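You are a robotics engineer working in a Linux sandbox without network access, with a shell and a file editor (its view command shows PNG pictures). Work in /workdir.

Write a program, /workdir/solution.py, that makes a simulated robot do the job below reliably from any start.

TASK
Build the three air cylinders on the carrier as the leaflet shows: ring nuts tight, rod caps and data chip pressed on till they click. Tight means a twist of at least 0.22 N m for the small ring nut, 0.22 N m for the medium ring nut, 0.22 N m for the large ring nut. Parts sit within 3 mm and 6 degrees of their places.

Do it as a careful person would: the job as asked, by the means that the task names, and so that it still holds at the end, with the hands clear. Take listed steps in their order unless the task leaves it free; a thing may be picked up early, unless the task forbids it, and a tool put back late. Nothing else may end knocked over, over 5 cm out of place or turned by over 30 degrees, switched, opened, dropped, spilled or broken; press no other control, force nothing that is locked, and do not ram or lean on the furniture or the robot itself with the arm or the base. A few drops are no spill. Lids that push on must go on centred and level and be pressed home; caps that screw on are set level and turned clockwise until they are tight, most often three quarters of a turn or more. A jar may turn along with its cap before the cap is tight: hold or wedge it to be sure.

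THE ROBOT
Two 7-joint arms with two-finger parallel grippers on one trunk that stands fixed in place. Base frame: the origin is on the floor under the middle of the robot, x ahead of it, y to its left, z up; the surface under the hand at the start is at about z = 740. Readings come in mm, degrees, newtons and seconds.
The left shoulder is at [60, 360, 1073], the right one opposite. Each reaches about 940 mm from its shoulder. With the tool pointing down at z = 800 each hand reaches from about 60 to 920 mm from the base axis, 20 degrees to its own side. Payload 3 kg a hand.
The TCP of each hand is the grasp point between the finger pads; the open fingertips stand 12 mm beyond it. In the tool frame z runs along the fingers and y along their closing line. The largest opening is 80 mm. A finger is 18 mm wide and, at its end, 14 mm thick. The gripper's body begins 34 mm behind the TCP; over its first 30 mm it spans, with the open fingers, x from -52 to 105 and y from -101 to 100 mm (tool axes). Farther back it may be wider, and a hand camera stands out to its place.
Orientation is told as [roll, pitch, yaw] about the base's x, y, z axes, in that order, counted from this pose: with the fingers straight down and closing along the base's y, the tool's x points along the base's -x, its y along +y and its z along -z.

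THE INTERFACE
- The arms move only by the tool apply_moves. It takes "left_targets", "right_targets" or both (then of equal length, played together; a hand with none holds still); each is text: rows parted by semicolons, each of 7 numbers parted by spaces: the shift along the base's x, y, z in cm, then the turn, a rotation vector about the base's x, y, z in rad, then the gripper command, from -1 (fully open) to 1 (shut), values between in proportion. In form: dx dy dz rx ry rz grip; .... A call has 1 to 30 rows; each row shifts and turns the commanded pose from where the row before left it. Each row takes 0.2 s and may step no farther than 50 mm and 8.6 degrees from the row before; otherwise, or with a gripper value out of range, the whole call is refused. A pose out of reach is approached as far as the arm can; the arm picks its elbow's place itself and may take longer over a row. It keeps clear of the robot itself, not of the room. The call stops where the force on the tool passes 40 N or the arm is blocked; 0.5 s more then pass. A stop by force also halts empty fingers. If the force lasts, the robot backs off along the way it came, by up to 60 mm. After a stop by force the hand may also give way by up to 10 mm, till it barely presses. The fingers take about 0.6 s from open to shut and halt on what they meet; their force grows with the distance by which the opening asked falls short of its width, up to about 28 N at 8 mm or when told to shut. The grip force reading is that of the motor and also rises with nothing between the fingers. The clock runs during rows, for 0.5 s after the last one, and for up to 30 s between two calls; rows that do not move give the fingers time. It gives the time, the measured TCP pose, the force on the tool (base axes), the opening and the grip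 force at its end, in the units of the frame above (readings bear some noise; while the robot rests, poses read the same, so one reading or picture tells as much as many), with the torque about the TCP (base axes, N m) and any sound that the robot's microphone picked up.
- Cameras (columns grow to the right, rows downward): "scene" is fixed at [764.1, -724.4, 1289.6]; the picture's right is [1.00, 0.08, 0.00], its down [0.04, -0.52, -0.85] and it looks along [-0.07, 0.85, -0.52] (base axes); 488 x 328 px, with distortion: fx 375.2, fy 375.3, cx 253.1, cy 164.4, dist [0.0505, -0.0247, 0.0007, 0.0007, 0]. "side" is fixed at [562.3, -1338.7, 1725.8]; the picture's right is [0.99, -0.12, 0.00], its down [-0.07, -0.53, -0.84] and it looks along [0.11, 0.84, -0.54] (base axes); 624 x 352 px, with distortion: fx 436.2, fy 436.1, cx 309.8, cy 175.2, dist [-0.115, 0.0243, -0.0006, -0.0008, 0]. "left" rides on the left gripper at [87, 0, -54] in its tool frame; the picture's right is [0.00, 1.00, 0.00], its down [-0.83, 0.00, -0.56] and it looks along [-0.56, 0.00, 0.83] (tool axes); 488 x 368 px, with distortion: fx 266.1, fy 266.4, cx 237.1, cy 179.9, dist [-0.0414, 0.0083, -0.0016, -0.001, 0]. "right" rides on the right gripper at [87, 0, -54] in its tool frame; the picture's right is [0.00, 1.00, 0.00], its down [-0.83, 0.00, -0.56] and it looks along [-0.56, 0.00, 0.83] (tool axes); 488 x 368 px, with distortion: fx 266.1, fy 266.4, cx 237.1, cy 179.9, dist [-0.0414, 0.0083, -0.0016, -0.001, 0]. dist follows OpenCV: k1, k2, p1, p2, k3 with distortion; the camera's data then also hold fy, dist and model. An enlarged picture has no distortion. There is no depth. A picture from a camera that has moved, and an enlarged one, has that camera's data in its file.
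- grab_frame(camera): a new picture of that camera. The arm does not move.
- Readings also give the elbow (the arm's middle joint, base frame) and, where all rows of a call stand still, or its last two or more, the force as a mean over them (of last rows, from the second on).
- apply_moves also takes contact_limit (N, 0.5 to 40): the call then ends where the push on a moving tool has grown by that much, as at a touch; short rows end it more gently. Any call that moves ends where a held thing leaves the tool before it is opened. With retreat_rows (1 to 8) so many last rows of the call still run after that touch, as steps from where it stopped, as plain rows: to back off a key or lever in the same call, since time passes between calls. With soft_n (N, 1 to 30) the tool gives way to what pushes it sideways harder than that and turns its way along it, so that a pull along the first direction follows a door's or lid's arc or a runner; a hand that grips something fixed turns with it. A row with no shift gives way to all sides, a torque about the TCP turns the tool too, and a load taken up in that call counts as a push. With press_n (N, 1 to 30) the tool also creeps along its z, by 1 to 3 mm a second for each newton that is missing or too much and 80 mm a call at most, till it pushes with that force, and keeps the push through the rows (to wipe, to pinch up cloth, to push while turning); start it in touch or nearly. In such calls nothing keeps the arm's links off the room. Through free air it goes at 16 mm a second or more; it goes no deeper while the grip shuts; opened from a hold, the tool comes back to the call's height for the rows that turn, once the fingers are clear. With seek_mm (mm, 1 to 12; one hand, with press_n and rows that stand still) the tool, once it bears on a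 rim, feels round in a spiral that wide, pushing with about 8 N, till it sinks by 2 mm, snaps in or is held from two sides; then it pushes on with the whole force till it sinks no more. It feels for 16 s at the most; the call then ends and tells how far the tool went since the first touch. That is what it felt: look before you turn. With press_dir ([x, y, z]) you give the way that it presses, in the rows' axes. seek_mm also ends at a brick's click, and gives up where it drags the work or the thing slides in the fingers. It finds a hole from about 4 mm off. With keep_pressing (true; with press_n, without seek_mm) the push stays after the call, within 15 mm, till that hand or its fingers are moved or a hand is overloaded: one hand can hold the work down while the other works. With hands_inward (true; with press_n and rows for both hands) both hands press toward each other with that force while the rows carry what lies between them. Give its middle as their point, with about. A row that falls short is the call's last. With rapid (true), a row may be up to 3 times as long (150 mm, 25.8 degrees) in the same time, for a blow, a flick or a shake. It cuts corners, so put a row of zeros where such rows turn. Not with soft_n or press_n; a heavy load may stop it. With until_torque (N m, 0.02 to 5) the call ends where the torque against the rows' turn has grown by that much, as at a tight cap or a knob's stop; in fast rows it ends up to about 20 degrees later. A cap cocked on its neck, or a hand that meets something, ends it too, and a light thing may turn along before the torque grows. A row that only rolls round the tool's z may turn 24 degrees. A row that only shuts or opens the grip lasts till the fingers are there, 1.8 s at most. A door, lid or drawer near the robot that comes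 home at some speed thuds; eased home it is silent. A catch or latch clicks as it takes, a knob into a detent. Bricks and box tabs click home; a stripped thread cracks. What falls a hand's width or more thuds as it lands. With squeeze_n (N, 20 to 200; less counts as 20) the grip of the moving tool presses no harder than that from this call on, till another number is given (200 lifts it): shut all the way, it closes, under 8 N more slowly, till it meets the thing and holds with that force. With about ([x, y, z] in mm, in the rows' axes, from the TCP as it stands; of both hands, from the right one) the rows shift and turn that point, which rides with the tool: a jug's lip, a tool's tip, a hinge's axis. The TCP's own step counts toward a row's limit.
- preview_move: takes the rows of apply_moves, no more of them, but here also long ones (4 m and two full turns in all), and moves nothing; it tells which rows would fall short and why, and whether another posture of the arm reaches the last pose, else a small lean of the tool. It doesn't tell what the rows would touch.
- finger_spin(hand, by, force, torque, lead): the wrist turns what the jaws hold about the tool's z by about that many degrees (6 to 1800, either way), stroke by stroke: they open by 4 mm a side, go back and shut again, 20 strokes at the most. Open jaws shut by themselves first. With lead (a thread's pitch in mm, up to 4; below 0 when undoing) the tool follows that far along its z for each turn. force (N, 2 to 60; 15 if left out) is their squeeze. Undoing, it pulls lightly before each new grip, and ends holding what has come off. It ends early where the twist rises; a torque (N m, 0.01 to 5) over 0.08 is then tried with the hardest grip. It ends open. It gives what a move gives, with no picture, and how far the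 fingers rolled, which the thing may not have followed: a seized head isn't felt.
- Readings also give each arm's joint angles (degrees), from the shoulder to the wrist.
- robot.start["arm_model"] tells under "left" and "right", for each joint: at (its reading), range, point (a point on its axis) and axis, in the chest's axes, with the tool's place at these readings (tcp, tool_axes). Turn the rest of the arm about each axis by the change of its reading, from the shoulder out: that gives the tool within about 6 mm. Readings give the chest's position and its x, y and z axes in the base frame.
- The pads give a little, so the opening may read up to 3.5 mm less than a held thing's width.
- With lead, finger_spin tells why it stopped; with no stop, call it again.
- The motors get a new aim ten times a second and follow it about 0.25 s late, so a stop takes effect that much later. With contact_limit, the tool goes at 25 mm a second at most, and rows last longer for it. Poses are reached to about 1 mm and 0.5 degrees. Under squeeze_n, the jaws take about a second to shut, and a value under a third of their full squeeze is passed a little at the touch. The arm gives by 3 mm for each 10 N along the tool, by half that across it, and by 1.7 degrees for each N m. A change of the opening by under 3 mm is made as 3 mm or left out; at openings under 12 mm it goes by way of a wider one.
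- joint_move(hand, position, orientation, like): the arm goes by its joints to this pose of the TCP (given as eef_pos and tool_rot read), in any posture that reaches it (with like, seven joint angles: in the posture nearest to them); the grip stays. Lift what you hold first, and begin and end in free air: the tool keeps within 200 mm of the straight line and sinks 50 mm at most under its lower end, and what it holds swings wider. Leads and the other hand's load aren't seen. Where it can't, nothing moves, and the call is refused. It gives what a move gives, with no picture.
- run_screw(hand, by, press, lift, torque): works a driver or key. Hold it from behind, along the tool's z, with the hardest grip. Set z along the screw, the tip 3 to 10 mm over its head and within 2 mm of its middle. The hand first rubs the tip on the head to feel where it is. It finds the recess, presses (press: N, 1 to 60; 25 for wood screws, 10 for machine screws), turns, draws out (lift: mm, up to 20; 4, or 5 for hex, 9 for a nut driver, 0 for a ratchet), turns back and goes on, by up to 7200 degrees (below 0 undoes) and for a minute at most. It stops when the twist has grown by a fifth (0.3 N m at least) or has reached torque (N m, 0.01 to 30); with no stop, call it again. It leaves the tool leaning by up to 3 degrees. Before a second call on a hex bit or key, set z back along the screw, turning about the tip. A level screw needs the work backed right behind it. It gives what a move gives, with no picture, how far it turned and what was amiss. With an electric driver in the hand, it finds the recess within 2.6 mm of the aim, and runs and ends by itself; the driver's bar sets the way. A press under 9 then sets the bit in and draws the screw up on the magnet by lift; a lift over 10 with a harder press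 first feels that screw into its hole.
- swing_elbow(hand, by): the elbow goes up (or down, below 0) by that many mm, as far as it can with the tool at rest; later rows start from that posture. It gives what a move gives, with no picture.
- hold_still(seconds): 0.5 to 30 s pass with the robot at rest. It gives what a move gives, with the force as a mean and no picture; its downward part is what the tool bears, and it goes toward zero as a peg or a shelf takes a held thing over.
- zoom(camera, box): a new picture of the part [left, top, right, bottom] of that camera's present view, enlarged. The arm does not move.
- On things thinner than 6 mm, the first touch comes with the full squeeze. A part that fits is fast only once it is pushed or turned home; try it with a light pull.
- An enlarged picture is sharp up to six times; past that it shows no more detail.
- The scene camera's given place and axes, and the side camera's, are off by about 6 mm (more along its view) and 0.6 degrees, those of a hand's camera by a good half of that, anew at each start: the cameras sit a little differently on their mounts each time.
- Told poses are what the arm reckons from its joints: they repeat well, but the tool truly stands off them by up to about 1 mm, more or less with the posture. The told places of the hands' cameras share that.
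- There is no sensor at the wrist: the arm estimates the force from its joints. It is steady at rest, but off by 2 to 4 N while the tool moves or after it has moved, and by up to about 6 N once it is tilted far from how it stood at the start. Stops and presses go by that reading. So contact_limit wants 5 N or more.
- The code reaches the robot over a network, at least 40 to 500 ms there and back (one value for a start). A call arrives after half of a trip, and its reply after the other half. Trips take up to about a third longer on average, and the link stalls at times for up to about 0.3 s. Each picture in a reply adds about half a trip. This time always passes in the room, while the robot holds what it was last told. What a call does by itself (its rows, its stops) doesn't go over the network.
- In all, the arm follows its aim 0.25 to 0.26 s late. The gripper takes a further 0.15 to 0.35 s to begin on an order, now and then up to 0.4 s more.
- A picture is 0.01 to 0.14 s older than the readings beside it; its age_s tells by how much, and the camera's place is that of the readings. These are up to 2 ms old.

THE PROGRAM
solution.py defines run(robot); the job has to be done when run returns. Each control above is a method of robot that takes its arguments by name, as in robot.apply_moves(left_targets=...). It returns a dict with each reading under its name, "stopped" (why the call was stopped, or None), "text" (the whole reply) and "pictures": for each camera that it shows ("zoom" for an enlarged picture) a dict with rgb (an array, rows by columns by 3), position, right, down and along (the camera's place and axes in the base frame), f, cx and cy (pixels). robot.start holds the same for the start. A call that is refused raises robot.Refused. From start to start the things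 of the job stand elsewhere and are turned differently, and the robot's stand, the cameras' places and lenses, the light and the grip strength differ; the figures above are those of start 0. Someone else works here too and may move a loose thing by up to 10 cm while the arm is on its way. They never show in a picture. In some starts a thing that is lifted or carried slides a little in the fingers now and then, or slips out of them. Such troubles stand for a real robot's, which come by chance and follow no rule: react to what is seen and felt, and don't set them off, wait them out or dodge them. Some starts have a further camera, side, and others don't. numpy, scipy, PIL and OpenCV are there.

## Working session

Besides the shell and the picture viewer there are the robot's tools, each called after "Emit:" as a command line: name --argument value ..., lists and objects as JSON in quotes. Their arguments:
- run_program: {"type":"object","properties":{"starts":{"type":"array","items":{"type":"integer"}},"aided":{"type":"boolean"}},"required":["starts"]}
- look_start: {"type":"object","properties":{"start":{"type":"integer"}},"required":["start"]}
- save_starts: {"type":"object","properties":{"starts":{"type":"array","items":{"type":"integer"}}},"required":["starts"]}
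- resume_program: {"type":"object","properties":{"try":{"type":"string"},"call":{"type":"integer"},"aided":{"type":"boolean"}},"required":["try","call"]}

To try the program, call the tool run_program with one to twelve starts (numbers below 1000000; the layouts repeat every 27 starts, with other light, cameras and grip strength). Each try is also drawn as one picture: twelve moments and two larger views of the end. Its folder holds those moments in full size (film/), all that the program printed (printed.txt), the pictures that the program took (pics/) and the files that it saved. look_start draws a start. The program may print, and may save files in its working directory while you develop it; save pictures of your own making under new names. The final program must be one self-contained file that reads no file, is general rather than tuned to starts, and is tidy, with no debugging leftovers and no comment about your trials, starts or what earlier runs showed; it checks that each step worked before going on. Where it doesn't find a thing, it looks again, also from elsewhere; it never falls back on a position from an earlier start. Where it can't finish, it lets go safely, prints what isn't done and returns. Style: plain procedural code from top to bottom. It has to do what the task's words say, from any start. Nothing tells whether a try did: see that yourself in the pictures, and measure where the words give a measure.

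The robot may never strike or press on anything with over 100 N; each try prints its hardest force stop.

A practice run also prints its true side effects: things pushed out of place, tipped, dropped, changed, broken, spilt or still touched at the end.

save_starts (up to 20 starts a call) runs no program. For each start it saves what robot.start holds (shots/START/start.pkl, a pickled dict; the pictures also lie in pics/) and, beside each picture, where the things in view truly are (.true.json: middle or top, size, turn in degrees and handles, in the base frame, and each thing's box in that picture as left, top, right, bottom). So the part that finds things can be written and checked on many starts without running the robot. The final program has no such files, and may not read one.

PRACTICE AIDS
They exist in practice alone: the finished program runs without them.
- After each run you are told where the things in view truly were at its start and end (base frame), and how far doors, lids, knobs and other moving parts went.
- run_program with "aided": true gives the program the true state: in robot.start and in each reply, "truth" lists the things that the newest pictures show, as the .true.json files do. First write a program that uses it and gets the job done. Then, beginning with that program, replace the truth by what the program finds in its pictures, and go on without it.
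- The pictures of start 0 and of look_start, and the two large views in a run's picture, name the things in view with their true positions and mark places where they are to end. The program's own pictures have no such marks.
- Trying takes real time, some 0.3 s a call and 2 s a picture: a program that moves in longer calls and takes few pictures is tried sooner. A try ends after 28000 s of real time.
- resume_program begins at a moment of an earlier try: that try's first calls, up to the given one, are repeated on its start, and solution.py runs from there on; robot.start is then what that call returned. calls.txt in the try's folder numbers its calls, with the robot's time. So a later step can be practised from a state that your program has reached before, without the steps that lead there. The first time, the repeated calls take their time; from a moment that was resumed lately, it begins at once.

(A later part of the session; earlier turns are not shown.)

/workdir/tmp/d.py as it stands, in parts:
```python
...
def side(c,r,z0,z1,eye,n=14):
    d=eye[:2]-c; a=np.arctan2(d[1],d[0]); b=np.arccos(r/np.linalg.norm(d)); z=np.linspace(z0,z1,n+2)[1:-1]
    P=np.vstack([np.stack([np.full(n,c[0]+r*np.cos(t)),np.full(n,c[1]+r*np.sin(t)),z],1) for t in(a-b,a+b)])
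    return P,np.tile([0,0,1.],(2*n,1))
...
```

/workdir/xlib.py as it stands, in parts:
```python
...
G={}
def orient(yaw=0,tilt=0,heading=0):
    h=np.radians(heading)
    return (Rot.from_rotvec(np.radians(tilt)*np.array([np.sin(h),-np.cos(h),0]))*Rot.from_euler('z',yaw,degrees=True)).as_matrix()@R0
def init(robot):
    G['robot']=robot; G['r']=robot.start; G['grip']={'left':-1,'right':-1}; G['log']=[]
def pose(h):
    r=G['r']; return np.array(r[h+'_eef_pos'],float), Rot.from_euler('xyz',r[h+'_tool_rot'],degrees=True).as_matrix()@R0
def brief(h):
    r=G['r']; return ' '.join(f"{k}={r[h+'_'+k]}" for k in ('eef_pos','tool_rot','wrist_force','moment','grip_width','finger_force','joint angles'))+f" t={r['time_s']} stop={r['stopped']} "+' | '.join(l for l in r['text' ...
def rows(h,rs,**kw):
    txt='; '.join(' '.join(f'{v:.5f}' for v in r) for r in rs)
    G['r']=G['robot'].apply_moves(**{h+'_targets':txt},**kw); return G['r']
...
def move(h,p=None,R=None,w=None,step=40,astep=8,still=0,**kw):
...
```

View /workdir/tmp/m.png

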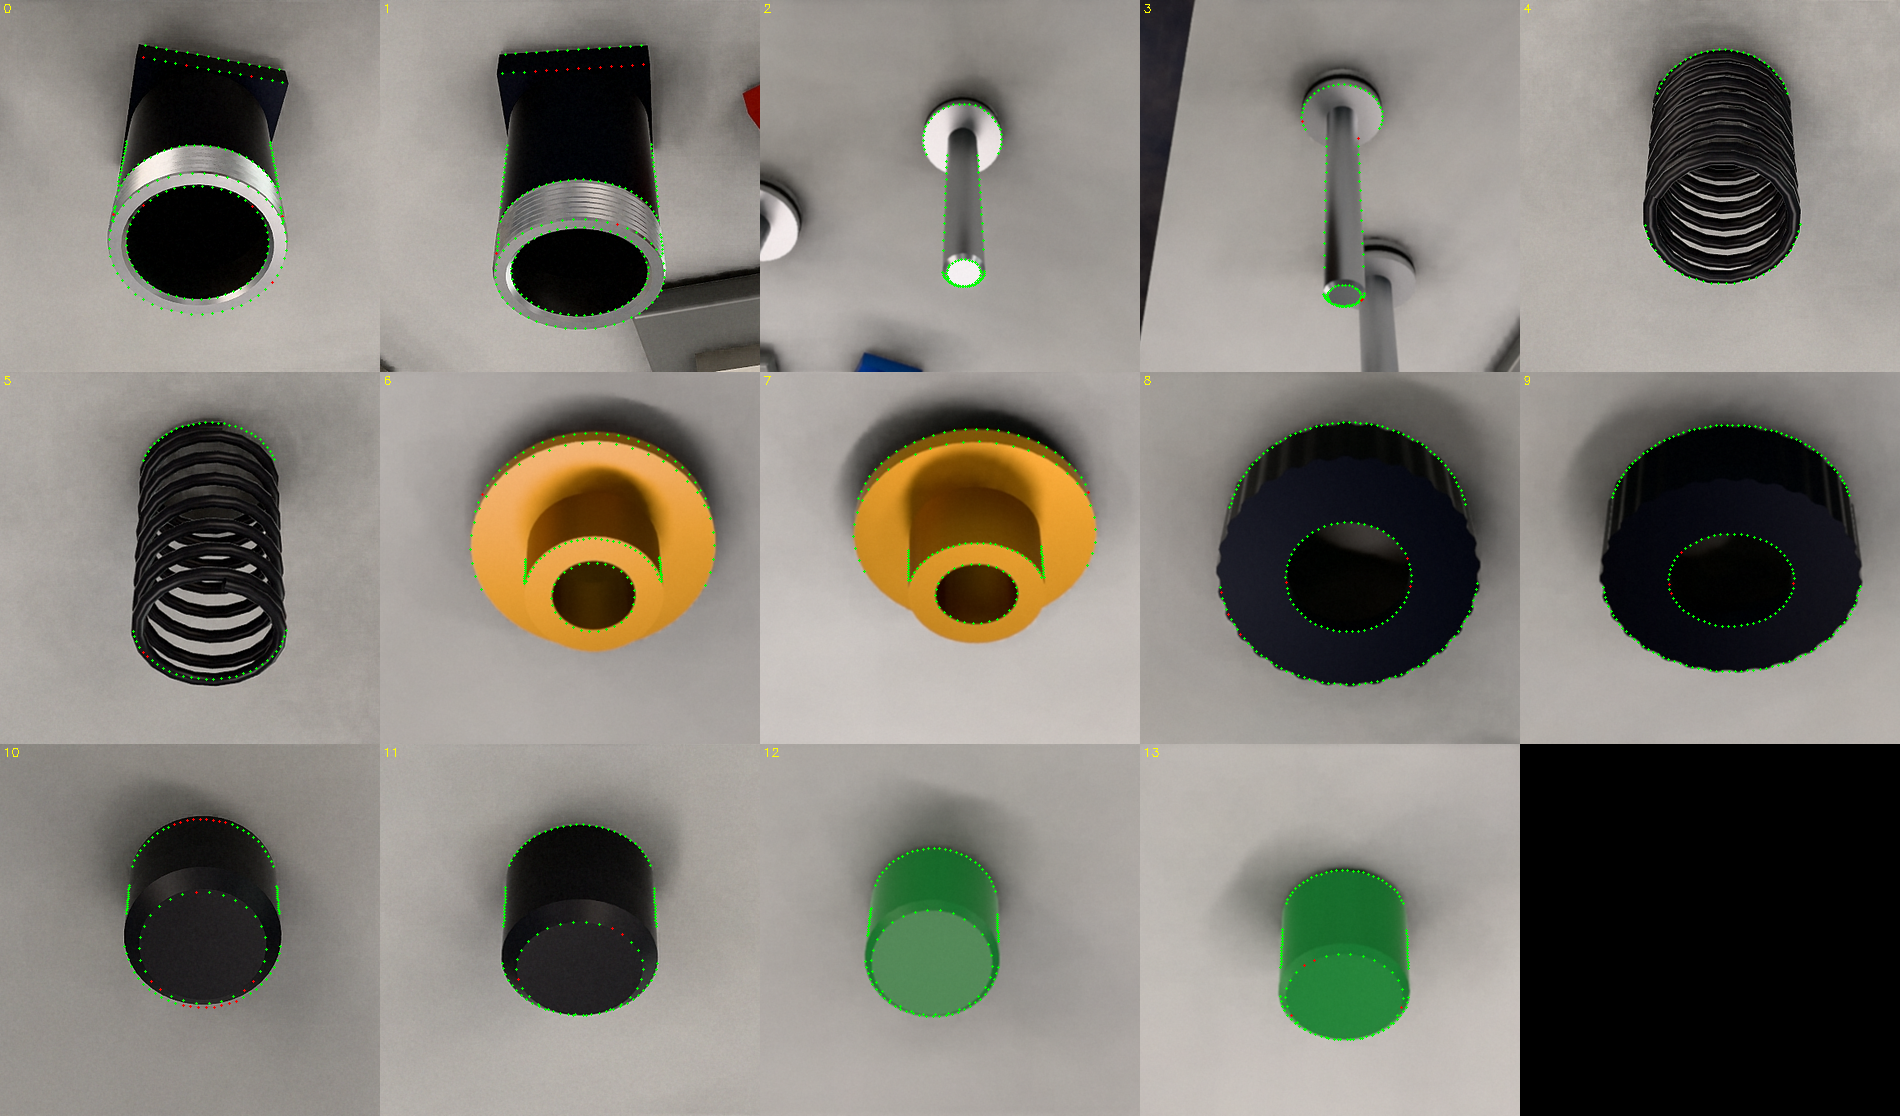

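```bash
cd /workdir; cat > x3.py <<'E'
def run(robot):
    import os
    init(robot); np.set_printoptions(precision=1,suppress=True)
    print(os.getcwd(), os.path.exists('/workdir/runs/004_start0/log.pkl'))
    h='left'
    cmd=pose(h)[0].copy()
    def go(pts):
        nonlocal cmd
        rs=[]
        for p in pts:
            rs.append([*((p-cmd)/10),0,0,0,-1]); cmd=np.array(p,float)
        rows(h,rs); return pose(h)[0]-cmd
    def line(a,b,n): return [a+(b-a)*(k+1)/n for k in range(n)]
    T=np.array([765,160,880.])
    rng=np.random.default_rng(0)
    go(line(cmd,T,8))
    for mode in ('plain','still','slow','dither'):
        for k in range(5):
            A=T+np.r_[rng.uniform(-100,0),rng.uniform(-100,100),30]
            pts=line(cmd,A,4)+line(A,T+[0,0,30],4)
            if mode=='plain': pts+=line(T+[0,0,30],T,2)
            if mode=='still': pts+=line(T+[0,0,30],T,2)+[T]*5
            if mode=='slow': pts+=[T+[0,0,z] for z in (20,12,8,5,3,2,1,0)]
            if mode=='dither': pts+=line(T+[0,0,30],T,2)+[T+r*np.array([np.cos(i*2.1),np.sin(i*2.1),0]) for i,r in enumerate((1.5,1.3,1.1,.9,.7,.5,.3,0))]
            e=go(pts); f=G['r']['left_wrist_force']
            e2=go([T]); 
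            e3=go([T-[0,0,z] for z in (2,4,6)]); f3=G['r']['left_wrist_force']
            e4=go([T-[0,0,z] for z in (8,10,12)])
            print(mode,e,e2,e3,e4,f,f3,G['r']['left_wrist_force'],G['r']['left_tool_rot'])
    print(brief(h))
    move(h,[650,200,950],orient(0))
    p0,Ra=pose(h)
    for tilt in (20,30,35,40,45,50):
        for d in (860,870,880,885,890,895,900):
            hd=-22.8; p=np.array([60+d*np.cos(np.radians(hd)),360+d*np.sin(np.radians(hd)),800])
            rv=Rot.from_matrix(orient(hd,tilt,hd)@Ra.T).as_rotvec()
            r=robot.preview_move(left_targets=' '.join(f'{v:.4f}' for v in [*((p-p0)/10),*rv,-1]))
            w=p-orient(hd,tilt,hd)[:,2]*207+orient(hd,tilt,hd)[:,0]*88
            print(tilt,d,round(np.linalg.norm(w-[60,360,1073]),1),r['text'][:200],[k for k in r])
E
cat xlib.py x3.py > solution.py
```

```text
(no output)
```

Emit:
run_program --starts '[0]'

```text
start 0: the program ran to its end; ended at 170 s after 124 calls; force stops 0; side effects: none; picture: runs/006_start0/film.png
truly, at the start (base frame, mm): small barrel middle [730.0, 349.0, 771.0], turned -114.0 degrees; small piston middle [665.0, -43.0, 788.0], turned -95.0 degrees; small spring middle [735.0, 577.0, 757.0], turned -88.0 degrees; small guide bush middle [759.0, 526.0, 751.0], turned -73.0 degrees; medium barrel middle [810.0, -78.0, 771.0], turned -101.0 degrees; medium piston middle [574.0, 393.0, 788.0], turned -87.0 degrees; medium spring middle [611.0, -137.0, 757.0], turned -117.0 degrees; medium guide bush middle [844.0, 375.0, 751.0], turned -64.0 degrees; large barrel middle [730.0, -55.0, 771.0], turned -71.0 degrees; large piston middle [615.0, 301.0, 788.0], turned -109.0 degrees; large spring middle [574.0, -81.0, 757.0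], turned -110.0 degrees; large guide bush middle [828.0, 451.0, 751.0], turned -91.0 degrees; small ring nut middle [796.0, -169.0, 748.0], turned -102.0 degrees; small rod cap middle [683.0, -194.0, 748.0], turned -94.0 degrees; medium ring nut middle [659.0, 550.0, 748.0], turned -84.0 degrees; medium rod cap middle [790.0, -250.0, 748.0], turned -113.0 degrees
truly, at the end (base frame, mm): small barrel middle [730.0, 349.0, 771.0], turned -114.0 degrees; small piston middle [665.0, -43.0, 788.0], turned -95.0 degrees; small spring middle [735.0, 577.0, 757.0], turned -88.0 degrees; small guide bush middle [759.0, 526.0, 751.0], turned -73.0 degrees; medium barrel middle [810.0, -78.0, 771.0], turned -101.0 degrees; medium piston middle [574.0, 393.0, 788.0], turned -87.0 degrees; medium spring middle [611.0, -137.0, 757.0], turned -117.0 degrees; medium guide bush middle [844.0, 375.0, 751.0], turned -64.0 degrees; large barrel middle [730.0, -55.0, 771.0], turned -71.0 degrees; large piston middle [615.0, 301.0, 788.0], turned -109.0 degrees; large spring middle [574.0, -81.0, 757.0], turned -110.0 degrees; large guide bush middle [828.0, 451.0, 751.0], turned -91.0 degrees; small ring nut middle [796.0, -169.0, 748.0], turned -102.0 degrees; small rod cap middle [683.0, -194.0, 748.0], turned -94.0 degrees; medium ring nut middle [659.0, 550.0, 748.0], turned -84.0 degrees; medium rod cap middle [790.0, -250.0, 748.0], turned -113.0 degrees
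 is in reach ['stopped', 'text', 'every row is in reach', 'pictures']
35 885 711.0 every row is in reach ['stopped', 'text', 'every row is in reach', 'pictures']
35 890 715.9 every row is in reach ['stopped', 'text', 'every row is in reach', 'pictures']
35 895 720.8 every row is in reach ['stopped', 'text', 'every row is in reach', 'pictures']
35 900 725.7 left hand would fall short: row 1 (row 1: the arm is stretched; short by 8.0 mm and 1.0 degrees; no clear posture reaches the last pose from here) ['stopped', 'text', 'left hand would fall short', 'pictures']
40 860 681.3 every row is in reach ['stopped', 'text', 'every row is in reach', 'pictures']
40 870 691.0 every row is in reach ['stopped', 'text', 'every row is in reach', 'pictures']
40 880 700.7 every row is in reach ['stopped', 'text', 'every row is in reach', 'pictures']
40 885 705.6 every row is in reach ['stopped', 'text', 'every row is in reach', 'pictures']
40 890 710.4 every row is in reach ['stopped', 'text', 'every row is in reach', 'pictures']
40 895 715.3 every row is in reach ['stopped', 'text', 'every row is in reach', 'pictures']
40 900 720.1 every row is in reach ['stopped', 'text', 'every row is in reach', 'pictures']
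45 860 678.2 every row is in reach ['stopped', 'text', 'every row is in reach', 'pictures']
45 870 687.8 every row is in reach ['stopped', 'text', 'every row is in reach', 'pictures']
45 880 697.5 every row is in reach ['stopped', 'text', 'every row is in reach', 'pictures']
45 885 702.3 every row is in reach ['stopped', 'text', 'every row is in reach', 'pictures']
45 890 707.1 every row is in reach ['stopped', 'text', 'every row is in reach', 'pictures']
45 895 711.9 every row is in reach ['stopped', 'text', 'every row is in reach', 'pictures']
45 900 716.7 every row is in reach ['stopped', 'text', 'every row is in reach', 'pictures']
50 860 677.4 every row is in reach ['stopped', 'text', 'every row is in reach', 'pictures']
50 870 686.9 every row is in reach ['stopped', 'text', 'every row is in reach', 'pictures']
50 880 696.4 every row is in reach ['stopped', 'text', 'every row is in reach', 'pictures']
50 885 701.2 every row is in reach ['stopped', 'text', 'every row is in reach', 'pictures']
50 890 706.0 every row is in reach ['stopped', 'text', 'every row is in reach', 'pictures']
50 895 710.8 every row is in reach ['stopped', 'text', 'every row is in reach', 'pictures']
50 900 715.6 every row is in reach ['stopped', 'text', 'every row is in reach', 'pictures']
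```

```bash
cd /workdir; cat $(ls -d runs/* | tail -1)/printed.txt | cut -c1-260
```

```text
/workdir/runs/006_start0 True
plain [0.  0.  0.5] [-0.1  0.3  0.3] [0.1 0.  0.1] [0.3 0.  0.2] [0.4, -1.8, -1.9] [-0.6, -0.8, -0.7] [-0.3, -1.5, 0.0] [0.0, 0.0, 0.0]
plain [-0.3  0.1 -0.4] [-0.4  0.1 -0.2] [-0.4  0.   0.2] [-0.2 -0.2  0.4] [1.0, -0.2, -0.6] [1.1, -1.4, -1.0] [-0.5, -0.1, 0.0] [0.0, 0.0, 0.0]
plain [ 0.  -0.1  0. ] [-0.1 -0.1  0. ] [-0.2 -0.1  0. ] [ 0.1 -0.2  0. ] [0.1, -0.9, -0.8] [-0.2, -1.4, 0.2] [-0.4, 0.8, -1.3] [0.0, 0.0, 0.0]
plain [ 0.1 -0.5  0.2] [ 0.1 -0.3  0.2] [ 0.  -0.4  0.1] [ 0.1 -0.3  0. ] [-0.8, -0.8, 0.7] [0.2, -1.1, -2.3] [0.3, -2.8, -2.1] [0.0, 0.0, 0.0]
plain [ 0.1 -0.4  0.1] [ 0.  -0.5  0.1] [-0.1 -0.6  0.2] [ 0.3 -0.4  0.2] [-0.4, -0.6, -0.4] [-0.8, 0.0, -0.9] [0.2, -0.3, -0.6] [0.0, 0.0, 0.0]
still [ 0.   0.4 -0.1] [ 0.   0.4 -0.1] [ 0.1  0.3 -0.1] [0.2 0.3 0.3] [0.5, -0.9, -1.6] [0.4, -0.6, -0.8] [-0.2, -0.9, -0.6] [0.0, 0.0, 0.0]
still [ 0.  -0.4  0.2] [ 0.  -0.5  0.2] [ 0.4 -0.3  0.1] [ 0.2 -0.3  0. ] [0.3, -1.4, -1.6] [-0.4, -0.4, -0.6] [-1.2, -0.3, 0.4] [0.0, 0.0, 0.0]
still [-0.2 -0.3 -0.2] [-0.2 -0.2 -0.3] [-0.1 -0.2 -0.1] [ 0.2 -0.1  0.2] [0.6, 0.0, -0.7] [-1.5, -0.2, -0.3] [-1.3, -0.4, -0.3] [0.0, 0.0, 0.0]
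still [ 0.2 -0.3 -0.1] [ 0.1 -0.3 -0.2] [ 0.  -0.3 -0.2] [ 0.4 -0.2 -0.1] [1.0, -0.5, -2.2] [-0.1, -0.6, -1.3] [0.7, -0.4, -1.2] [0.0, 0.0, 0.0]
still [ 0.1 -0.2  0.4] [ 0.1 -0.1  0.4] [ 0.3 -0.1  0. ] [ 0.3 -0.1 -0.1] [-0.1, -0.2, -0.3] [-0.1, -0.5, -1.3] [0.6, -0.9, 0.3] [0.0, 0.0, 0.0]
slow [ 0.4 -0.4  0. ] [ 0.4 -0.3  0.2] [ 0.5 -0.1  0.3] [ 0.4 -0.2  0.2] [-0.4, -0.6, -1.2] [-1.1, -0.5, 0.1] [-1.3, -1.1, 0.5] [0.0, 0.0, 0.0]
slow [-0.3 -0.7 -0.3] [-0.2 -0.7  0. ] [-0.1 -0.7  0.3] [-0.3 -0.6  0.2] [1.0, -2.0, -0.3] [2.8, -0.2, -1.5] [0.5, -0.2, -1.7] [0.0, 0.0, 0.0]
slow [ 0.2 -0.1 -0.3] [ 0.2 -0.1 -0.1] [-0.1  0.1 -0.1] [ 0.1 -0.1  0.6] [-0.8, -1.0, -0.6] [-0.9, -0.5, 0.3] [0.2, -0.1, -0.7] [0.0, 0.0, 0.0]
slow [ 0.3  0.1 -0.5] [ 0.3  0.1 -0.2] [ 0.3  0.  -0.4] [ 0.3 -0.1 -0.5] [-0.8, 0.0, -0.9] [0.9, -1.2, -1.5] [0.1, -0.5, -2.3] [0.0, 0.0, 0.0]
slow [ 0.  -0.3  0. ] [ 0.  -0.3  0.2] [ 0.  -0.4  0.2] [ 0.3 -0.5  0.3] [-0.6, 0.2, -0.5] [-1.4, -1.2, 0.8] [0.0, -1.1, -1.3] [0.0, 0.0, 0.0]
dither [-0.1 -0.2  0. ] [-0.1 -0.2  0. ] [-0.1 -0.2  0. ] [ 0.1 -0.2  0.3] [-0.9, 1.3, -1.7] [-0.2, 0.8, -1.1] [0.5, -0.2, -0.8] [0.0, 0.0, 0.0]
dither [-0.2  0.1  0.4] [-0.2  0.1  0.3] [-0.4 -0.1  0. ] [-0.2 -0.2  0. ] [0.1, 0.4, -2.4] [1.1, -1.1, -0.9] [0.2, -0.1, -0.2] [0.0, 0.0, 0.0]
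dither [-0.8 -0.3  0.1] [-0.8 -0.3  0.1] [-0.8 -0.3 -0.1] [-0.7 -0.4  0. ] [0.7, -0.1, -0.7] [1.3, -1.1, -0.5] [0.6, -1.4, -0.9] [0.0, 0.0, 0.0]
dither [-0.8 -0.5 -0.2] [-0.8 -0.5 -0.3] [-1.  -0.5 -0.2] [-0.7 -0.5  0.2] [-0.5, -1.2, -1.3] [-0.9, -0.3, 0.3] [-1.4, -1.1, -1.2] [0.0, 0.0, 0.0]
dither [-1.   0.1  0.4] [-1.1  0.1  0.2] [-1.4 -0.1 -0.1] [-0.9  0.   0.2] [0.9, -0.9, -1.5] [0.0, -0.5, -1.1] [-0.2, -1.4, 0.6] [0.0, 0.0, 0.0]
eef_pos=[764.1, 160.0, 868.2] tool_rot=[0.0, 0.0, 0.0] wrist_force=[-0.2, -1.4, 0.6] moment=[0.12, 0.11, 0.03] grip_width=80.0 finger_force=0.1 joint angles=[14.3, 46.0, 2.0, 79.9, -1.8, 54.1, 16.8] t=155.4 stop=None 
20 860 714.8 every row is in reach ['stopped', 'text', 'every row is in reach', 'pictures']
20 870 724.7 left hand would fall short: row 1 (row 1: the arm is stretched; short by 7.0 mm and 1.0 degrees; no clear posture reaches the last pose from here) ['stopped', 'text', 'left hand would fall short', 'pictures']
20 880 734.6 left hand would fall short: row 1 (row 1: the arm is stretched; short by 20.0 mm and 2.0 degrees; no clear posture reaches the last pose from here) ['stopped', 'text', 'left hand would fall short', 'pictures']
20 885 739.5 left hand would fall short: row 1 (row 1: the arm is stretched; short by 27.0 mm and 2.0 degrees; no clear posture reaches the last pose from here) ['stopped', 'text', 'left hand would fall short', 'pictures']
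20 890 744.5 left hand would fall short: row 1 (row 1: the arm is stretched; short by 33.0 mm and 3.0 degrees; no clear posture reaches the last pose from here) ['stopped', 'text', 'left hand would fall short', 'pictures']
20 895 749.4 left hand would fall short: row 1 (row 1: the arm is stretched; short by 40.0 mm and 4.0 degrees; no clear posture reaches the last pose from here) ['stopped', 'text', 'left hand would fall short', 'pictures']
20 900 754.4 left hand would fall short: row 1 (row 1: the arm is stretched; short by 46.0 mm and 4.0 degrees; no clear posture reaches the last pose from here) ['stopped', 'text', 'left hand would fall short', 'pictures']
30 860 694.1 every row is in reach ['stopped', 'text', 'every row is in reach', 'pictures']
30 870 703.9 every row is in reach ['stopped', 'text', 'every row is in reach', 'pictures']
30 880 713.7 every row is in reach ['stopped', 'text', 'every row is in reach', 'pictures']
30 885 718.6 every row is in reach ['stopped', 'text', 'every row is in reach', 'pictures']
30 890 723.5 left hand would fall short: row 1 (row 1: the arm is stretched; short by 6.0 mm and 1.0 degrees; no clear posture reaches the last pose from here) ['stopped', 'text', 'left hand would fall short', 'pictures']
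30 895 728.4 left hand would fall short: row 1 (row 1: the arm is stretched; short by 12.0 mm and 1.0 degrees; no clear posture reaches the last pose from here) ['stopped', 'text', 'left hand would fall short', 'pictures']
30 900 733.3 left hand would fall short: row 1 (row 1: the arm is stretched; short by 19.0 mm and 2.0 degrees; no clear posture reaches the last pose from here) ['stopped', 'text', 'left hand would fall short', 'pictures']
35 860 686.7 every row is in reach ['stopped', 'text', 'every row is in reach', 'pictures']
35 870 696.4 every row is in reach ['stopped', 'text', 'every row is in reach', 'pictures']
35 880 706.2 every row is in reach ['stopped', 'text', 'every row is in reach', 'pictures']
35 885 711.0 every row is in reach ['stopped', 'text', 'every row is in reach', 'pictures']
35 890 715.9 every row is in reach ['stopped', 'text', 'every row is in reach', 'pictures']
35 895 720.8 every row is in reach ['stopped', 'text', 'every row is in reach', 'pictures']
35 900 725.7 left hand would fall short: row 1 (row 1: the arm is stretched; short by 8.0 mm and 1.0 degrees; no clear posture reaches the last pose from here) ['stopped', 'text', 'left hand would fall short', 'pictures']
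40 860 681.3 every row is in reach ['stopped', 'text', 'every row is in reach', 'pictures']
40 870 691.0 every row is in reach ['stopped', 'text', 'every row is in reach', 'pictures']
40 880 700.7 every row is in reach ['stopped', 'text', 'every row is in reach', 'pictures']
40 885 705.6 every row is in reach ['stopped', 'text', 'every row is in reach', 'pictures']
40 890 710.4 every row is in reach ['stopped', 'text', 'every row is in reach', 'pictures']
40 895 715.3 every row is in reach ['stopped', 'text', 'every row is in reach', 'pictures']
40 900 720.1 every row is in reach ['stopped', 'text', 'every row is in reach', 'pictures']
45 860 678.2 every row is in reach ['stopped', 'text', 'every row is in reach', 'pictures']
45 870 687.8 every row is in reach ['stopped', 'text', 'every row is in reach', 'pictures']
45 880 697.5 every row is in reach ['stopped', 'text', 'every row is in reach', 'pictures']
45 885 702.3 every row is in reach ['stopped', 'text', 'every row is in reach', 'pictures']
45 890 707.1 every row is in reach ['stopped', 'text', 'every row is in reach', 'pictures']
45 895 711.9 every row is in reach ['stopped', 'text', 'every row is in reach', 'pictures']
45 900 716.7 every row is in reach ['stopped', 'text', 'every row is in reach', 'pictures']
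50 860 677.4 every row is in reach ['stopped', 'text', 'every row is in reach', 'pictures']
50 870 686.9 every row is in reach ['stopped', 'text', 'every row is in reach', 'pictures']
50 880 696.4 every row is in reach ['stopped', 'text', 'every row is in reach', 'pictures']
50 885 701.2 every row is in reach ['stopped', 'text', 'every row is in reach', 'pictures']
50 890 706.0 every row is in reach ['stopped', 'text', 'every row is in reach', 'pictures']
50 895 710.8 every row is in reach ['stopped', 'text', 'every row is in reach', 'pictures']
50 900 715.6 every row is in reach ['stopped', 'text', 'every row is in reach', 'pictures']
```

```bash
mkdir -p /workdir/src; cd /workdir/src; cat > 10_head.py <<'E'
"""Builds three air cylinders on their carrier, step by step as the leaflet shows.

The hand cameras are calibrated on the carrier and find every part by its known shape. The left
hand fits the parts; one that it cannot take upright is first set down within its reach.
Lengths are in mm and angles in degrees. A hand's pose is [x, y, z, yaw, pitch]: the fingers always
close along a level line, and a positive pitch points them away from the camera's side.
"""
from types import SimpleNamespace

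import cv2
import numpy as np
from scipy.optimize import least_squares
from scipy.spatial.transform import Rotation

# ---------------------------------------------------------------- the kit and the robot

SIZES = ("small", "medium", "large")
BORE = (12.5, 16.0, 20.0)
ROD = (5.0, 6.0, 8.0)
STEPS = ("barrel", "piston", "spring", "guide bush", "ring nut", "rod cap")

# Each colour is a weighting of red, green and blue; EITHER is a step in brightness of any sign.
BLUE, BLACK, RED, BRASS, GREEN, BRIGHT, EITHER = range(7)
WEIGHTS = np.array([[-.7, -.3, 1], [-.34, -.33, -.33], [1, -.5, -.5], [.8, .2, -1], [-.6, 1, -.4],
                    [.34, .33, .33], [.34, .33, .33]], np.float32)

# The carrier's frame has its origin on the table, under the middle pocket.
POCKETS = np.array([[0, 81.75], [0, 0], [0, -91.75]])
POCKET_HALF = (23.5, 27.0, 31.0)
SOCKET = np.array([-44.87, 41.85])
PLATE_MIDDLE, PLATE_HALF = np.array([-9.0, -8.0]), np.array([54.0, 137.0])
PLATE_TOP, SOCKET_TOP, POCKET_TOP = 12.0, 18.0, 20.0

SHOULDER = {"left": np.array([60.0, 360, 1073]), "right": np.array([60.0, -360, 1073])}
SIDE = {"left": 1, "right": -1}
TOOL_DOWN = np.diag([-1.0, 1, -1])
UP = np.array([0.0, 0, 1])

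world = SimpleNamespace()


class Trouble(Exception):
    """A step cannot be done."""


def make_part(kind, size):
    """A part's shape in its own frame, which has its origin under the middle of its foot.

    solid: stacked cylinders (radius, bottom, top). rings: (radius, height, colour, inward), with
    the way from the edge into that colour as (outward, upward). sides: (radius, bottom, top,
    colour). width and hold: the diameter that the fingers take, and the TCP's height on the part.
    """
    bore, rod, colour = BORE[size], ROD[size], (BLUE, BLACK, RED)[size]
    part = SimpleNamespace(kind=kind, size=size, name=f"{SIZES[size]} {kind}", colour=colour, foot=0.0,
                           inner=[], pos=None, axes=np.eye(3), fitted=False)
    if kind == "barrel":
        r = bore + 4
        part.foot, part.width, part.hold = bore + 5, 2 * r, 54.0
        part.solid = [(r, 0, 62)]
        part.rings = []
        part.inner = [(r, 50, colour, (0, -1)), (r - .2, 62, EITHER, (-1, 0)), (bore, 60.8, BLACK, (-1, 0))]
        part.sides = [(r, 9, 49, colour), (r, 51, 61, EITHER)]
    elif kind == "piston":
        r = bore - .4
        part.colour, part.width, part.hold = EITHER, 2 * rod, 88.0
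        part.solid = [(r, 0, 12), (rod, 12, 94.8), (rod - 1.2, 94.8, 96)]
        part.rings = [(rod, 94.8, EITHER, (-1, -1))]
        part.inner = [(r, 4, BLACK, (0, 1)), (r, 8, BLACK, (0, -1)), (r, 12, EITHER, (-1, 0)),
                      (rod - 1.2, 96, EITHER, (-1, 0))]
        part.sides = [(rod, 14, 94, EITHER)]
    elif kind == "spring":
        r = rod + 4.2
        part.width, part.hold = 2 * r, 33.0
        part.solid = [(r, .8, 32.4)]
        part.rings = [(r, .8, colour, (-1, 1)), (r, 32.4, colour, (-1, -1))]
        part.sides = [(r, 2, 31, colour)]
    elif kind == "guide bush":
        r, boss = bore + 3.5, rod + 4.5
        part.colour, part.width, part.hold = BRASS, 2 * boss, 23.0
        part.solid = [(bore - .4, 0, 6), (r, 6, 9), (boss, 9, 22)]
        part.rings = [(r, 6, BRASS, (-1, 1)), (r, 9, BRASS, (-1, -1)), (boss, 22, BRASS, (-1, -1))]
        part.inner = [(rod + .3, 22, BLACK, (-1, 0))]
        part.sides = [(boss, 10, 21, BRASS)]
    elif kind == "ring nut":
        r = bore + 8.1
        part.width, part.hold = 2 * r + .8, 19.0
        part.solid = [(r, 0, 16)]
        part.rings = [(r, 0, colour, (-1, 1)), (r, 16, colour, (-1, -1))]
        part.inner = [(rod + 5.5, 16, EITHER, (-1, 0))]
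        part.sides = [(r + .3, 1, 15, colour)]
    elif kind == "rod cap":
        r = rod + 4
        part.width, part.hold = 2 * r, 17.0
        part.solid = [(r, 0, 15), (r - 2, 15, 17)]
        part.rings = [(r, 0, colour, (-1, 1)), (r, 15, colour, (-1, -1)), (r - 2, 17, colour, (-1, -1))]
        part.sides = [(r, 1, 14, colour)]
    else:
        part.name, part.colour, part.width, part.hold = kind, GREEN, 18.0, 20.5
        part.solid = [(9, 0, 16), (8, 16, 17)]
        part.rings = [(9, 0, GREEN, (-1, 1)), (9, 16, GREEN, (-1, -1)), (8, 17, GREEN, (-1, -1))]
        part.sides = [(9, 1, 15, GREEN)]
    part.height = part.solid[-1][2]
    part.radius = max(max(r for r, _, _ in part.solid), part.foot * np.sqrt(2))
    return part


# ---------------------------------------------------------------- geometry

def unit(v):
    return v / (np.linalg.norm(v, axis=-1, keepdims=True) + 1e-12)


def turn(rotvec):
    return Rotation.from_rotvec(rotvec, degrees=True).as_matrix()


def about_z(angle):
    c, s = np.cos(np.radians(angle)), np.sin(np.radians(angle))
    return np.array([[c, -s, 0], [s, c, 0], [0, 0, 1]])


def bearing(v):
    return np.degrees(np.arctan2(v[1], v[0]))


def wrap(angle, period=360.0):
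    return (angle + period / 2) % period - period / 2


def tool_axes(pose):
    return about_z(pose[3]) @ turn([0, -pose[4], 0]) @ TOOL_DOWN


def middle(part):
    return part.pos + part.axes[:, 2] * part.height / 2


def on_carrier(xy, height):
    return world.carrier + about_z(world.carrier_yaw) @ np.array([xy[0], xy[1], height])


def cuts_box(low, high, a, b):
    """Which of the segments from a to b pass through an upright box."""
    d = np.where(np.abs(b - a) < 1e-9, 1e-9, b - a)
    t0, t1 = (np.asarray(low) - a) / d, (np.asarray(high) - a) / d
    return np.maximum(np.minimum(t0, t1).max(-1), 0) < np.minimum(np.maximum(t0, t1).min(-1), 1)


def cuts_part(part, a, b, grow=0.0):
    """Which of the segments from a to b, in the part's frame, pass through it."""
    a, b = np.broadcast_arrays(a, b)
    d = np.where(np.abs(b - a) < 1e-9, 1e-9, b - a)
    nearest = -(a[..., :2] * d[..., :2]).sum(-1) / (d[..., :2] ** 2).sum(-1)
    hit = np.zeros(a.shape[:-1], bool)
    for r, bottom, top in part.solid:
        t0, t1 = (bottom - grow - a[..., 2]) / d[..., 2], (top + grow - a[..., 2]) / d[..., 2]
        t0, t1 = np.maximum(np.minimum(t0, t1), 0), np.minimum(np.maximum(t0, t1), 1)
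        t = np.minimum(np.maximum(nearest, t0), t1)[..., None]
        hit |= (t0 < t1) & (((a[..., :2] + t * d[..., :2]) ** 2).sum(-1) < (r + grow) ** 2)
    if part.foot:
        half = part.foot + grow
        hit |= cuts_box([-half, -half, -grow], [half, half, 8 + grow], a, b)
    return hit


def finger_boxes(opening):
    """Both fingers as boxes (low corner, high corner) in the tool's frame."""
    h = opening / 2
    one = [([-9, h, -6.3], [9, h + 14.5, 12.2]), ([-10, h + 7, -15], [10, h + 21, -6.3]),
           ([-11, h + 11, -22], [11, h + 25, -15]), ([-11, h, -34], [11, h + 27, -22])]
    return one + [([lo[0], -hi[1], lo[2]], [hi[0], -lo[1], hi[2]]) for lo, hi in one]


E
cat > 20_vision.py <<'E'
# ---------------------------------------------------------------- pictures

def make_view(picture, hand):
    """A hand camera's picture together with the hand's state at that moment."""
    u, _, vt = np.linalg.svd(np.array([picture["right"], picture["down"], picture["along"]], float))
    view = SimpleNamespace(rgb=picture["rgb"], hand=hand, told=(np.array(picture["position"], float), u @ vt),
                           f=np.array([picture["f"], picture.get("fy", picture["f"])]), dist=picture.get("dist"),
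                           centre=np.array([picture["cx"], picture["cy"]]) - .5, opening=opening_of(hand))
    view.tcp, view.tool = tool_of(hand)
    view.eye, view.axes = mounted(view, world.mount[hand])
    return view


def mounted(view, mount):
    """The camera's true place and axes, given how it sits off its told mount."""
    eye, axes = view.told
    return eye + axes.T @ mount[:3], turn(mount[3:6]).T @ axes


def project(view, points, camera=None):
    eye, axes = camera or (view.eye, view.axes)
    p = (points - eye) @ axes.T
    xy = p[..., :2] / np.maximum(p[..., 2:], 1.0)
    if view.dist is not None:
        k1, k2, p1, p2, k3 = view.dist
        x, y = np.moveaxis(np.clip(xy, -1.5, 1.5), -1, 0)
        r = x * x + y * y
        g = 1 + r * (k1 + r * (k2 + r * k3))
        xy = np.stack([x * g + 2 * p1 * x * y + p2 * (r + 2 * x * x),
                       y * g + p1 * (r + 2 * y * y) + 2 * p2 * x * y], -1)
    return xy * view.f + view.centre


def in_picture(view, pixels, border=3):
    rows, columns = view.rgb.shape[:2]
    return ((pixels >= border) & (pixels < np.array([columns, rows]) - 1 - border)).all(-1)


def pixels_per_mm(view, point):
    return view.f[0] / max((point - view.eye) @ view.axes[2], 20.0)


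def sample(image, pixels):
    flat = pixels.reshape(-1, 2).astype(np.float32)
    padded = np.pad(flat, ((0, -len(flat) % 1024 or 1024), (0, 0))).reshape(-1, 1024, 2)
    values = cv2.remap(image, padded, None, cv2.INTER_LINEAR, borderMode=cv2.BORDER_REPLICATE)
    return values.reshape(-1, *image.shape[2:])[:len(flat)].reshape(pixels.shape[:-1] + image.shape[2:])


def grab(hand):
    return make_view(world.robot.grab_frame(camera=hand)["pictures"][hand], hand)


def zoom(hand, box):
    reply = world.robot.zoom(camera=hand, box=[int(round(v)) for v in box])
    return make_view(reply["pictures"]["zoom"], hand)


def look_at(hand, point, radius):
    """An enlarged picture of what lies within the radius of a point."""
    lens = world.lens[hand]
    tcp, tool = tool_of(hand)
    local = lens.tcp + lens.tool @ tool.T @ (point - tcp)
    size = np.array(lens.rgb.shape[1::-1], float)
    half = size * np.clip(radius * pixels_per_mm(lens, local) / size[1], 1 / 11, 1 / 2)
    centre = np.clip(project(lens, local), half, size - half)
    return zoom(hand, [*(centre - half), *(centre + half)])


# ---------------------------------------------------------------- outlines

def edge_rows(points, tangents, inward, colour):
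    """Edge samples as rows: point, tangent, the way into the colour, and the colour."""
    rows = np.empty((len(points), 10))
    rows[:, :3], rows[:, 3:6], rows[:, 6:9], rows[:, 9] = points, tangents, inward, colour
    return rows


def line_edge(a, b, inward, colour, spacing):
    a, b = np.array(a, float), np.array(b, float)
    count = max(2, int(np.linalg.norm(b - a) / spacing))
    return edge_rows(np.linspace(a, b, count), unit(b - a), inward, colour)


def ring_edge(r, z, colour, inward, spacing):
    a = np.linspace(0, 2 * np.pi, max(12, int(2 * np.pi * r / spacing)), endpoint=False)
    out = np.stack([np.cos(a), np.sin(a), 0 * a], 1)
    return edge_rows(r * out + z * UP, np.cross(UP, out), inward[0] * out + inward[1] * UP, colour)


def square_edge(half, z, colour, rise, spacing):
    sides = [about_z(a) for a in (0, 90, 180, 270)]
    return np.vstack([line_edge(s @ [half, 1.5 - half, z], s @ [half, half - 1.5, z], s @ [-1, 0, rise],
                                colour, spacing) for s in sides])


def hidden(view, points, part=None, others=()):
    """Which points lie behind a finger or another part, as the camera sees them."""
    eye, ends = (view.eye - view.tcp) @ view.tool, (points - view.tcp) @ view.tool
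    result = np.zeros(points.shape[:-1], bool)
    for low, high in finger_boxes(view.opening):
        result |= cuts_box(np.array(low) - .7, np.array(high) + .7, eye, ends)
    for other in others:
        if other is not part and other.pos is not None:
            result |= cuts_part(other, (view.eye - other.pos) @ other.axes, (points - other.pos) @ other.axes, .4)
    return result


def own_outline(part, eye, spacing):
    """The edges that a part shows to an eye at that place in its frame."""
    contour = [ring_edge(*ring, spacing) for ring in part.rings]
    for r, bottom, top, colour in part.sides:
        spread = np.degrees(np.arccos(min(1.0, r / (np.hypot(eye[0], eye[1]) + 1e-6))))
        for sign in (-1, 1):
            out = about_z(bearing(eye) + sign * spread)[:, 0]
            contour.append(line_edge(r * out + bottom * UP, r * out + top * UP, -out, colour, spacing))
    if part.foot:
        contour += [square_edge(part.foot, z, part.colour, rise, spacing) for z, rise in ((0, 1), (8, -1))]
        for x, y in ((1, 1), (1, -1), (-1, 1), (-1, -1)):
            corner = part.foot * np.array([x, y, 0])
            contour.append(line_edge(corner + UP, corner + 7 * UP, [-x, -y, 0], part.colour, spacing))
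    contour = np.vstack(contour)
    ray = unit(contour[:, :3] - eye)
    across = unit(np.cross(contour[:, 3:6], ray))
    beside = contour[:, :3] - .25 * across * np.sign((across * contour[:, 6:9]).sum(1))[:, None]
    contour = contour[~cuts_part(part, eye, beside + 150 * ray)]
    if not part.inner:
        return contour
    inner = np.vstack([ring_edge(*ring, spacing) for ring in part.inner])
    lifted = inner[:, :3] + np.where(inner[:, 2:3] > part.height - 1.5, 1.3, 0) * UP
    return np.vstack([contour, inner[~cuts_part(part, eye, lifted, -.1)]])


def outline(part, pos, axes, view, spacing=1.2):
    """The part's edges that this view can show, in the part's frame."""
    edges = own_outline(part, (view.eye - pos) @ axes, spacing)
    points = pos + edges[:, :3] @ axes.T
    return edges[in_picture(view, project(view, points)) & ~hidden(view, points, part, world.parts)]


def carrier_outline(eye, spacing=2.5):
    """The pockets' bright rims and the socket's dark outline, in the carrier's frame."""
    edges = []
    for xy, half in zip(POCKETS, POCKET_HALF):
        rim = square_edge(half, POCKET_TOP, BRIGHT, 0, spacing)
        rim[:, :2] += xy
        edges.append(rim)
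    ring = ring_edge(12.3, SOCKET_TOP + .15, BLACK, (-1, 0), spacing / 2)
    ring[:, :2] += SOCKET
    return np.vstack(edges + [ring[((eye - ring[:, :3]) * ring[:, 6:9]).sum(1) > 5]])


# ---------------------------------------------------------------- fitting outlines to pictures

def colour_planes(view, blur, part=None):
    """The picture as one plane per colour; a spring's coils are closed up to a solid shape."""
    planes = cv2.GaussianBlur(view.rgb.astype(np.float32), (0, 0), .8) @ WEIGHTS.T
    if part is not None and part.kind == "spring":
        width = int(4.5 * pixels_per_mm(view, middle(part))) | 1
        disc = cv2.getStructuringElement(cv2.MORPH_ELLIPSE, (width, width))
        planes[..., part.colour] = cv2.morphologyEx(planes[..., part.colour].copy(), cv2.MORPH_CLOSE, disc)
    return cv2.GaussianBlur(planes, (0, 0), blur)


def pick_plane(planes, pixels, colours):
    """Each edge's own colour at its pixels; the edges run along the pixels' first axis."""
    values = np.empty(pixels.shape[:-1], np.float32)
    for colour in np.unique(colours):
        values[colours == colour] = sample(np.ascontiguousarray(planes[..., int(colour)]), pixels[colours == colour])
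    return values


def edge_frames(edges, to_pixels):
    """Where the edges fall in the picture, their direction there, and their inward normal."""
    pixels = to_pixels(edges[:, :3])
    along = unit(to_pixels(edges[:, :3] + .1 * edges[:, 3:6]) - pixels)
    normal = along[:, ::-1] * [1, -1]
    inward = ((to_pixels(edges[:, :3] + .1 * edges[:, 6:9]) - pixels) * normal).sum(1)
    return pixels, along, normal * np.where(inward < 0, -1, 1)[:, None]


def trace_edges(planes, edges, to_pixels, reach):
    """The picture's edge nearest to each model edge, within reach (pixels), and whether there is one."""
    pixels, along, normal = edge_frames(edges, to_pixels)
    steps = np.arange(-reach - 1, reach + 1.01, .5)
    grid = (pixels[:, None, None] + normal[:, None, None] * steps[:, None, None]
            + along[:, None, None] * np.array([-2, 0, 2])[:, None])
    profile = pick_plane(planes, grid, edges[:, 9]).mean(2)
    slope, steps = profile[:, 2:] - profile[:, :-2], steps[1:-1]
    slope = np.where(edges[:, 9:] == EITHER, np.abs(slope), slope)
    peak = np.zeros(slope.shape, bool)
    peak[:, 1:-1] = (slope[:, 1:-1] >= slope[:, 2:]) & (slope[:, 1:-1] > slope[:, :-2]) & (slope[:, 1:-1] > 1.2)
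    merit = peak * np.abs(slope) ** .7 * np.exp(-.5 * (steps / (.8 * reach)) ** 2)
    row, k = np.arange(len(edges)), np.clip(merit.argmax(1), 1, len(steps) - 2)
    a, b, c = slope[row, k - 1], slope[row, k], slope[row, k + 1]
    offset = steps[k] + .25 * np.clip((a - c) / np.minimum(a - 2 * b + c, -1e-6), -1, 1)
    return pixels + normal * offset[:, None], normal, peak[row, k]


def refine(targets, x, prior, spread, reaches):
    """Fits parameters so that model edges fall on the pictures' edges.

    Each target is (planes, pixels per mm, edges_for(x), pixels_for(x, points)). Gives the parameters
    and the share of the model's edges that were found where they belong.
    """
    support = 0.0
    for reach in reaches:
        found, total = [], 0
        for planes, scale, edges_for, pixels_for in targets:
            edges = edges_for(x)
            total += len(edges)
            if len(edges):
                hit, normal, ok = trace_edges(planes, edges, lambda p: pixels_for(x, p), max(2.5, reach * scale))
                found.append((pixels_for, edges[ok, :3], hit[ok], normal[ok] / max(reach * scale / 4, .6)))
        if sum(len(f[1]) for f in found) < 12:
            return x, 0.0

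        def misses(y):
            return np.concatenate([((f(y, p) - hit) * normal).sum(1) for f, p, hit, normal in found])

        def residuals(y):
            m = misses(y)
            return np.concatenate([np.sign(m) * np.sqrt(np.log1p(m * m)) * .4, (y - prior) / spread])

        x = least_squares(residuals, x, diff_step=None, x_scale=np.minimum(spread, 1.0), max_nfev=12).x
        support = (np.abs(misses(x)) < 2.2).sum() / total
    return x, support


def edge_scores(planes, edges, to_pixels, pixel_sets, contrast):
    """How well the edges are borne out at each of several sets of pixels (edges by sets by 2)."""
    normal = edge_frames(edges, to_pixels)[2][:, None]
    slope = (pick_plane(planes, pixel_sets + normal, edges[:, 9])
             - pick_plane(planes, pixel_sets - normal, edges[:, 9])) / contrast
    slope = np.where(edges[:, 9:] == EITHER, np.abs(slope) - .1, np.maximum(slope, 0))
    return (slope / (1 + np.abs(slope))).mean(0)


def fit_part(part, views, spread, frame=None, pivot=None):
    """The part's pose that best explains the views, near its present one: (pos, axes, support).

    spread tells how far it may have shifted along, and turned about, the frame's three axes.
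    """
    frame = np.eye(3) if frame is None else frame
    pivot = part.pos if pivot is None else pivot
    spread = np.array(spread, float)

    def placed(x):
        rotation = turn(frame @ x[3:])
        return pivot + rotation @ (part.pos - pivot) + frame @ x[:3], rotation @ part.axes

    def pixels_in(view):
        def pixels_for(x, points):
            pos, axes = placed(x)
            return project(view, pos + points @ axes.T)
        return pixels_for

    x = np.zeros(6)
    lever = np.array([1, 1, 1] + [57.3 / max(part.height, 25) * 1.5] * 2 + [57.3 / part.radius])
    step = max(.8, np.prod(np.maximum(4 * spread / lever, 1)) ** (1 / max((spread / lever > .5).sum(), 1)) / 24)
    ranges = [np.arange(-int(2 * s / d), int(2 * s / d) + 1) * d for s, d in zip(spread, step * lever)]
    trials = np.stack(np.meshgrid(*ranges), -1).reshape(-1, 6)
    if len(trials) > 1:
        rotations = Rotation.from_rotvec(trials[:, 3:] @ frame.T, degrees=True).as_matrix()
        scores = -.004 * ((trials / spread) ** 2).sum(1)
        for view in views:
            edges = outline(part, part.pos, part.axes, view, 2.5)
            if len(edges):
                arms = part.pos + edges[:, :3] @ part.axes.T - pivot
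                points = pivot + np.einsum("tij,ej->eti", rotations, arms) + trials[:, :3] @ frame.T
                blur = max(.8, .5 * step * pixels_per_mm(view, middle(part)))
                scores += edge_scores(colour_planes(view, blur, part), edges, lambda p: pixels_in(view)(x, p),
                                      project(view, points), 25 / (blur + 1)) / len(views)
        x = trials[scores.argmax()]
    targets = [(colour_planes(view, .7, part), pixels_per_mm(view, middle(part)),
                lambda y, view=view: outline(part, *placed(y), view), pixels_in(view)) for view in views]
    x, support = refine(targets, x, np.zeros(6), spread, (1.5 * step, 1.0, .7, .6))
    return (*placed(x), support)


E
cat > 30_motion.py <<'E'
# ---------------------------------------------------------------- moving the arms

def reading(hand, name):
    return np.array(world.reply[f"{hand}_{name}"], float)


def opening_of(hand):
    return float(reading(hand, "grip_width"))


def tool_of(hand):
    rotation = Rotation.from_euler("xyz", reading(hand, "tool_rot"), degrees=True)
    return reading(hand, "eef_pos"), rotation.as_matrix() @ TOOL_DOWN


def pose_of(hand):
    """The hand's pose, with the yaw counted on as far as the last joint has turned."""
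    tcp, tool = tool_of(hand)
    yaw = bearing(tool[:, 1]) - 90
    wound = bearing(tcp - SHOULDER[hand]) + SIDE[hand] * reading(hand, "joint angles")[6]
    pitch = np.degrees(np.arctan2(tool[:, 2] @ about_z(yaw)[:, 0], -tool[2, 2]))
    return np.array([*tcp, wound + wrap(yaw - wound), pitch])


def raised(pose, by):
    return pose + np.array([0, 0, by, 0, 0])


def send(hand, poses, still=0, **options):
    """Plays one row per pose. Gives why the arm stopped early, or None."""
    for first in range(0, max(len(poses), 1), 26):
        tcp, tool = tool_of(hand)
        rows = []
        for pose in poses[first:first + 26]:
            axes = tool_axes(pose)
            rows.append([*(pose[:3] - tcp) / 10, *Rotation.from_matrix(axes @ tool.T).as_rotvec()])
            tcp, tool = pose[:3], axes
        rows += [[0] * 6] * (still if first + 26 >= len(poses) else 0)
        grip = 1 - world.opening[hand] / 40
        text = "; ".join(" ".join(f"{v:.5f}" for v in [*row, grip]) for row in rows)
        world.reply = world.robot.apply_moves(**{f"{hand}_targets": text}, **options)
        if world.reply["stopped"]:
            return world.reply["stopped"]
    return None


def leg(start, end, step=36.0, swing=6.5):
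    """Poses along a straight line, eased in and out."""
    change = end - start
    length = max(np.linalg.norm(change[:3]) / step, np.hypot(change[3], change[4]) / swing)
    count = int(np.ceil(length))
    weights = np.ones(max(count, 1)) if count < 2 else np.array([.4, *np.ones(count - 1), .45, .15])
    return list(start + np.outer(np.cumsum(weights) / weights.sum(), change))


def move(hand, *waypoints, step=36.0, still=1, **options):
    """Moves through the waypoints. Gives why the arm stopped early, or None."""
    poses, start = [], pose_of(hand)
    for waypoint in waypoints:
        poses += leg(start, np.array(waypoint, float), step)
        start = poses[-1]
    return send(hand, poses, still, **options)


def set_fingers(hand, opening):
    """Opens the fingers to that width, or shuts them on what lies between them."""
    world.opening[hand] = float(np.clip(opening, 0, 80))
    send(hand, [], still=1)
    send(hand, [], still=2)


E
```

```text
(no output)
```

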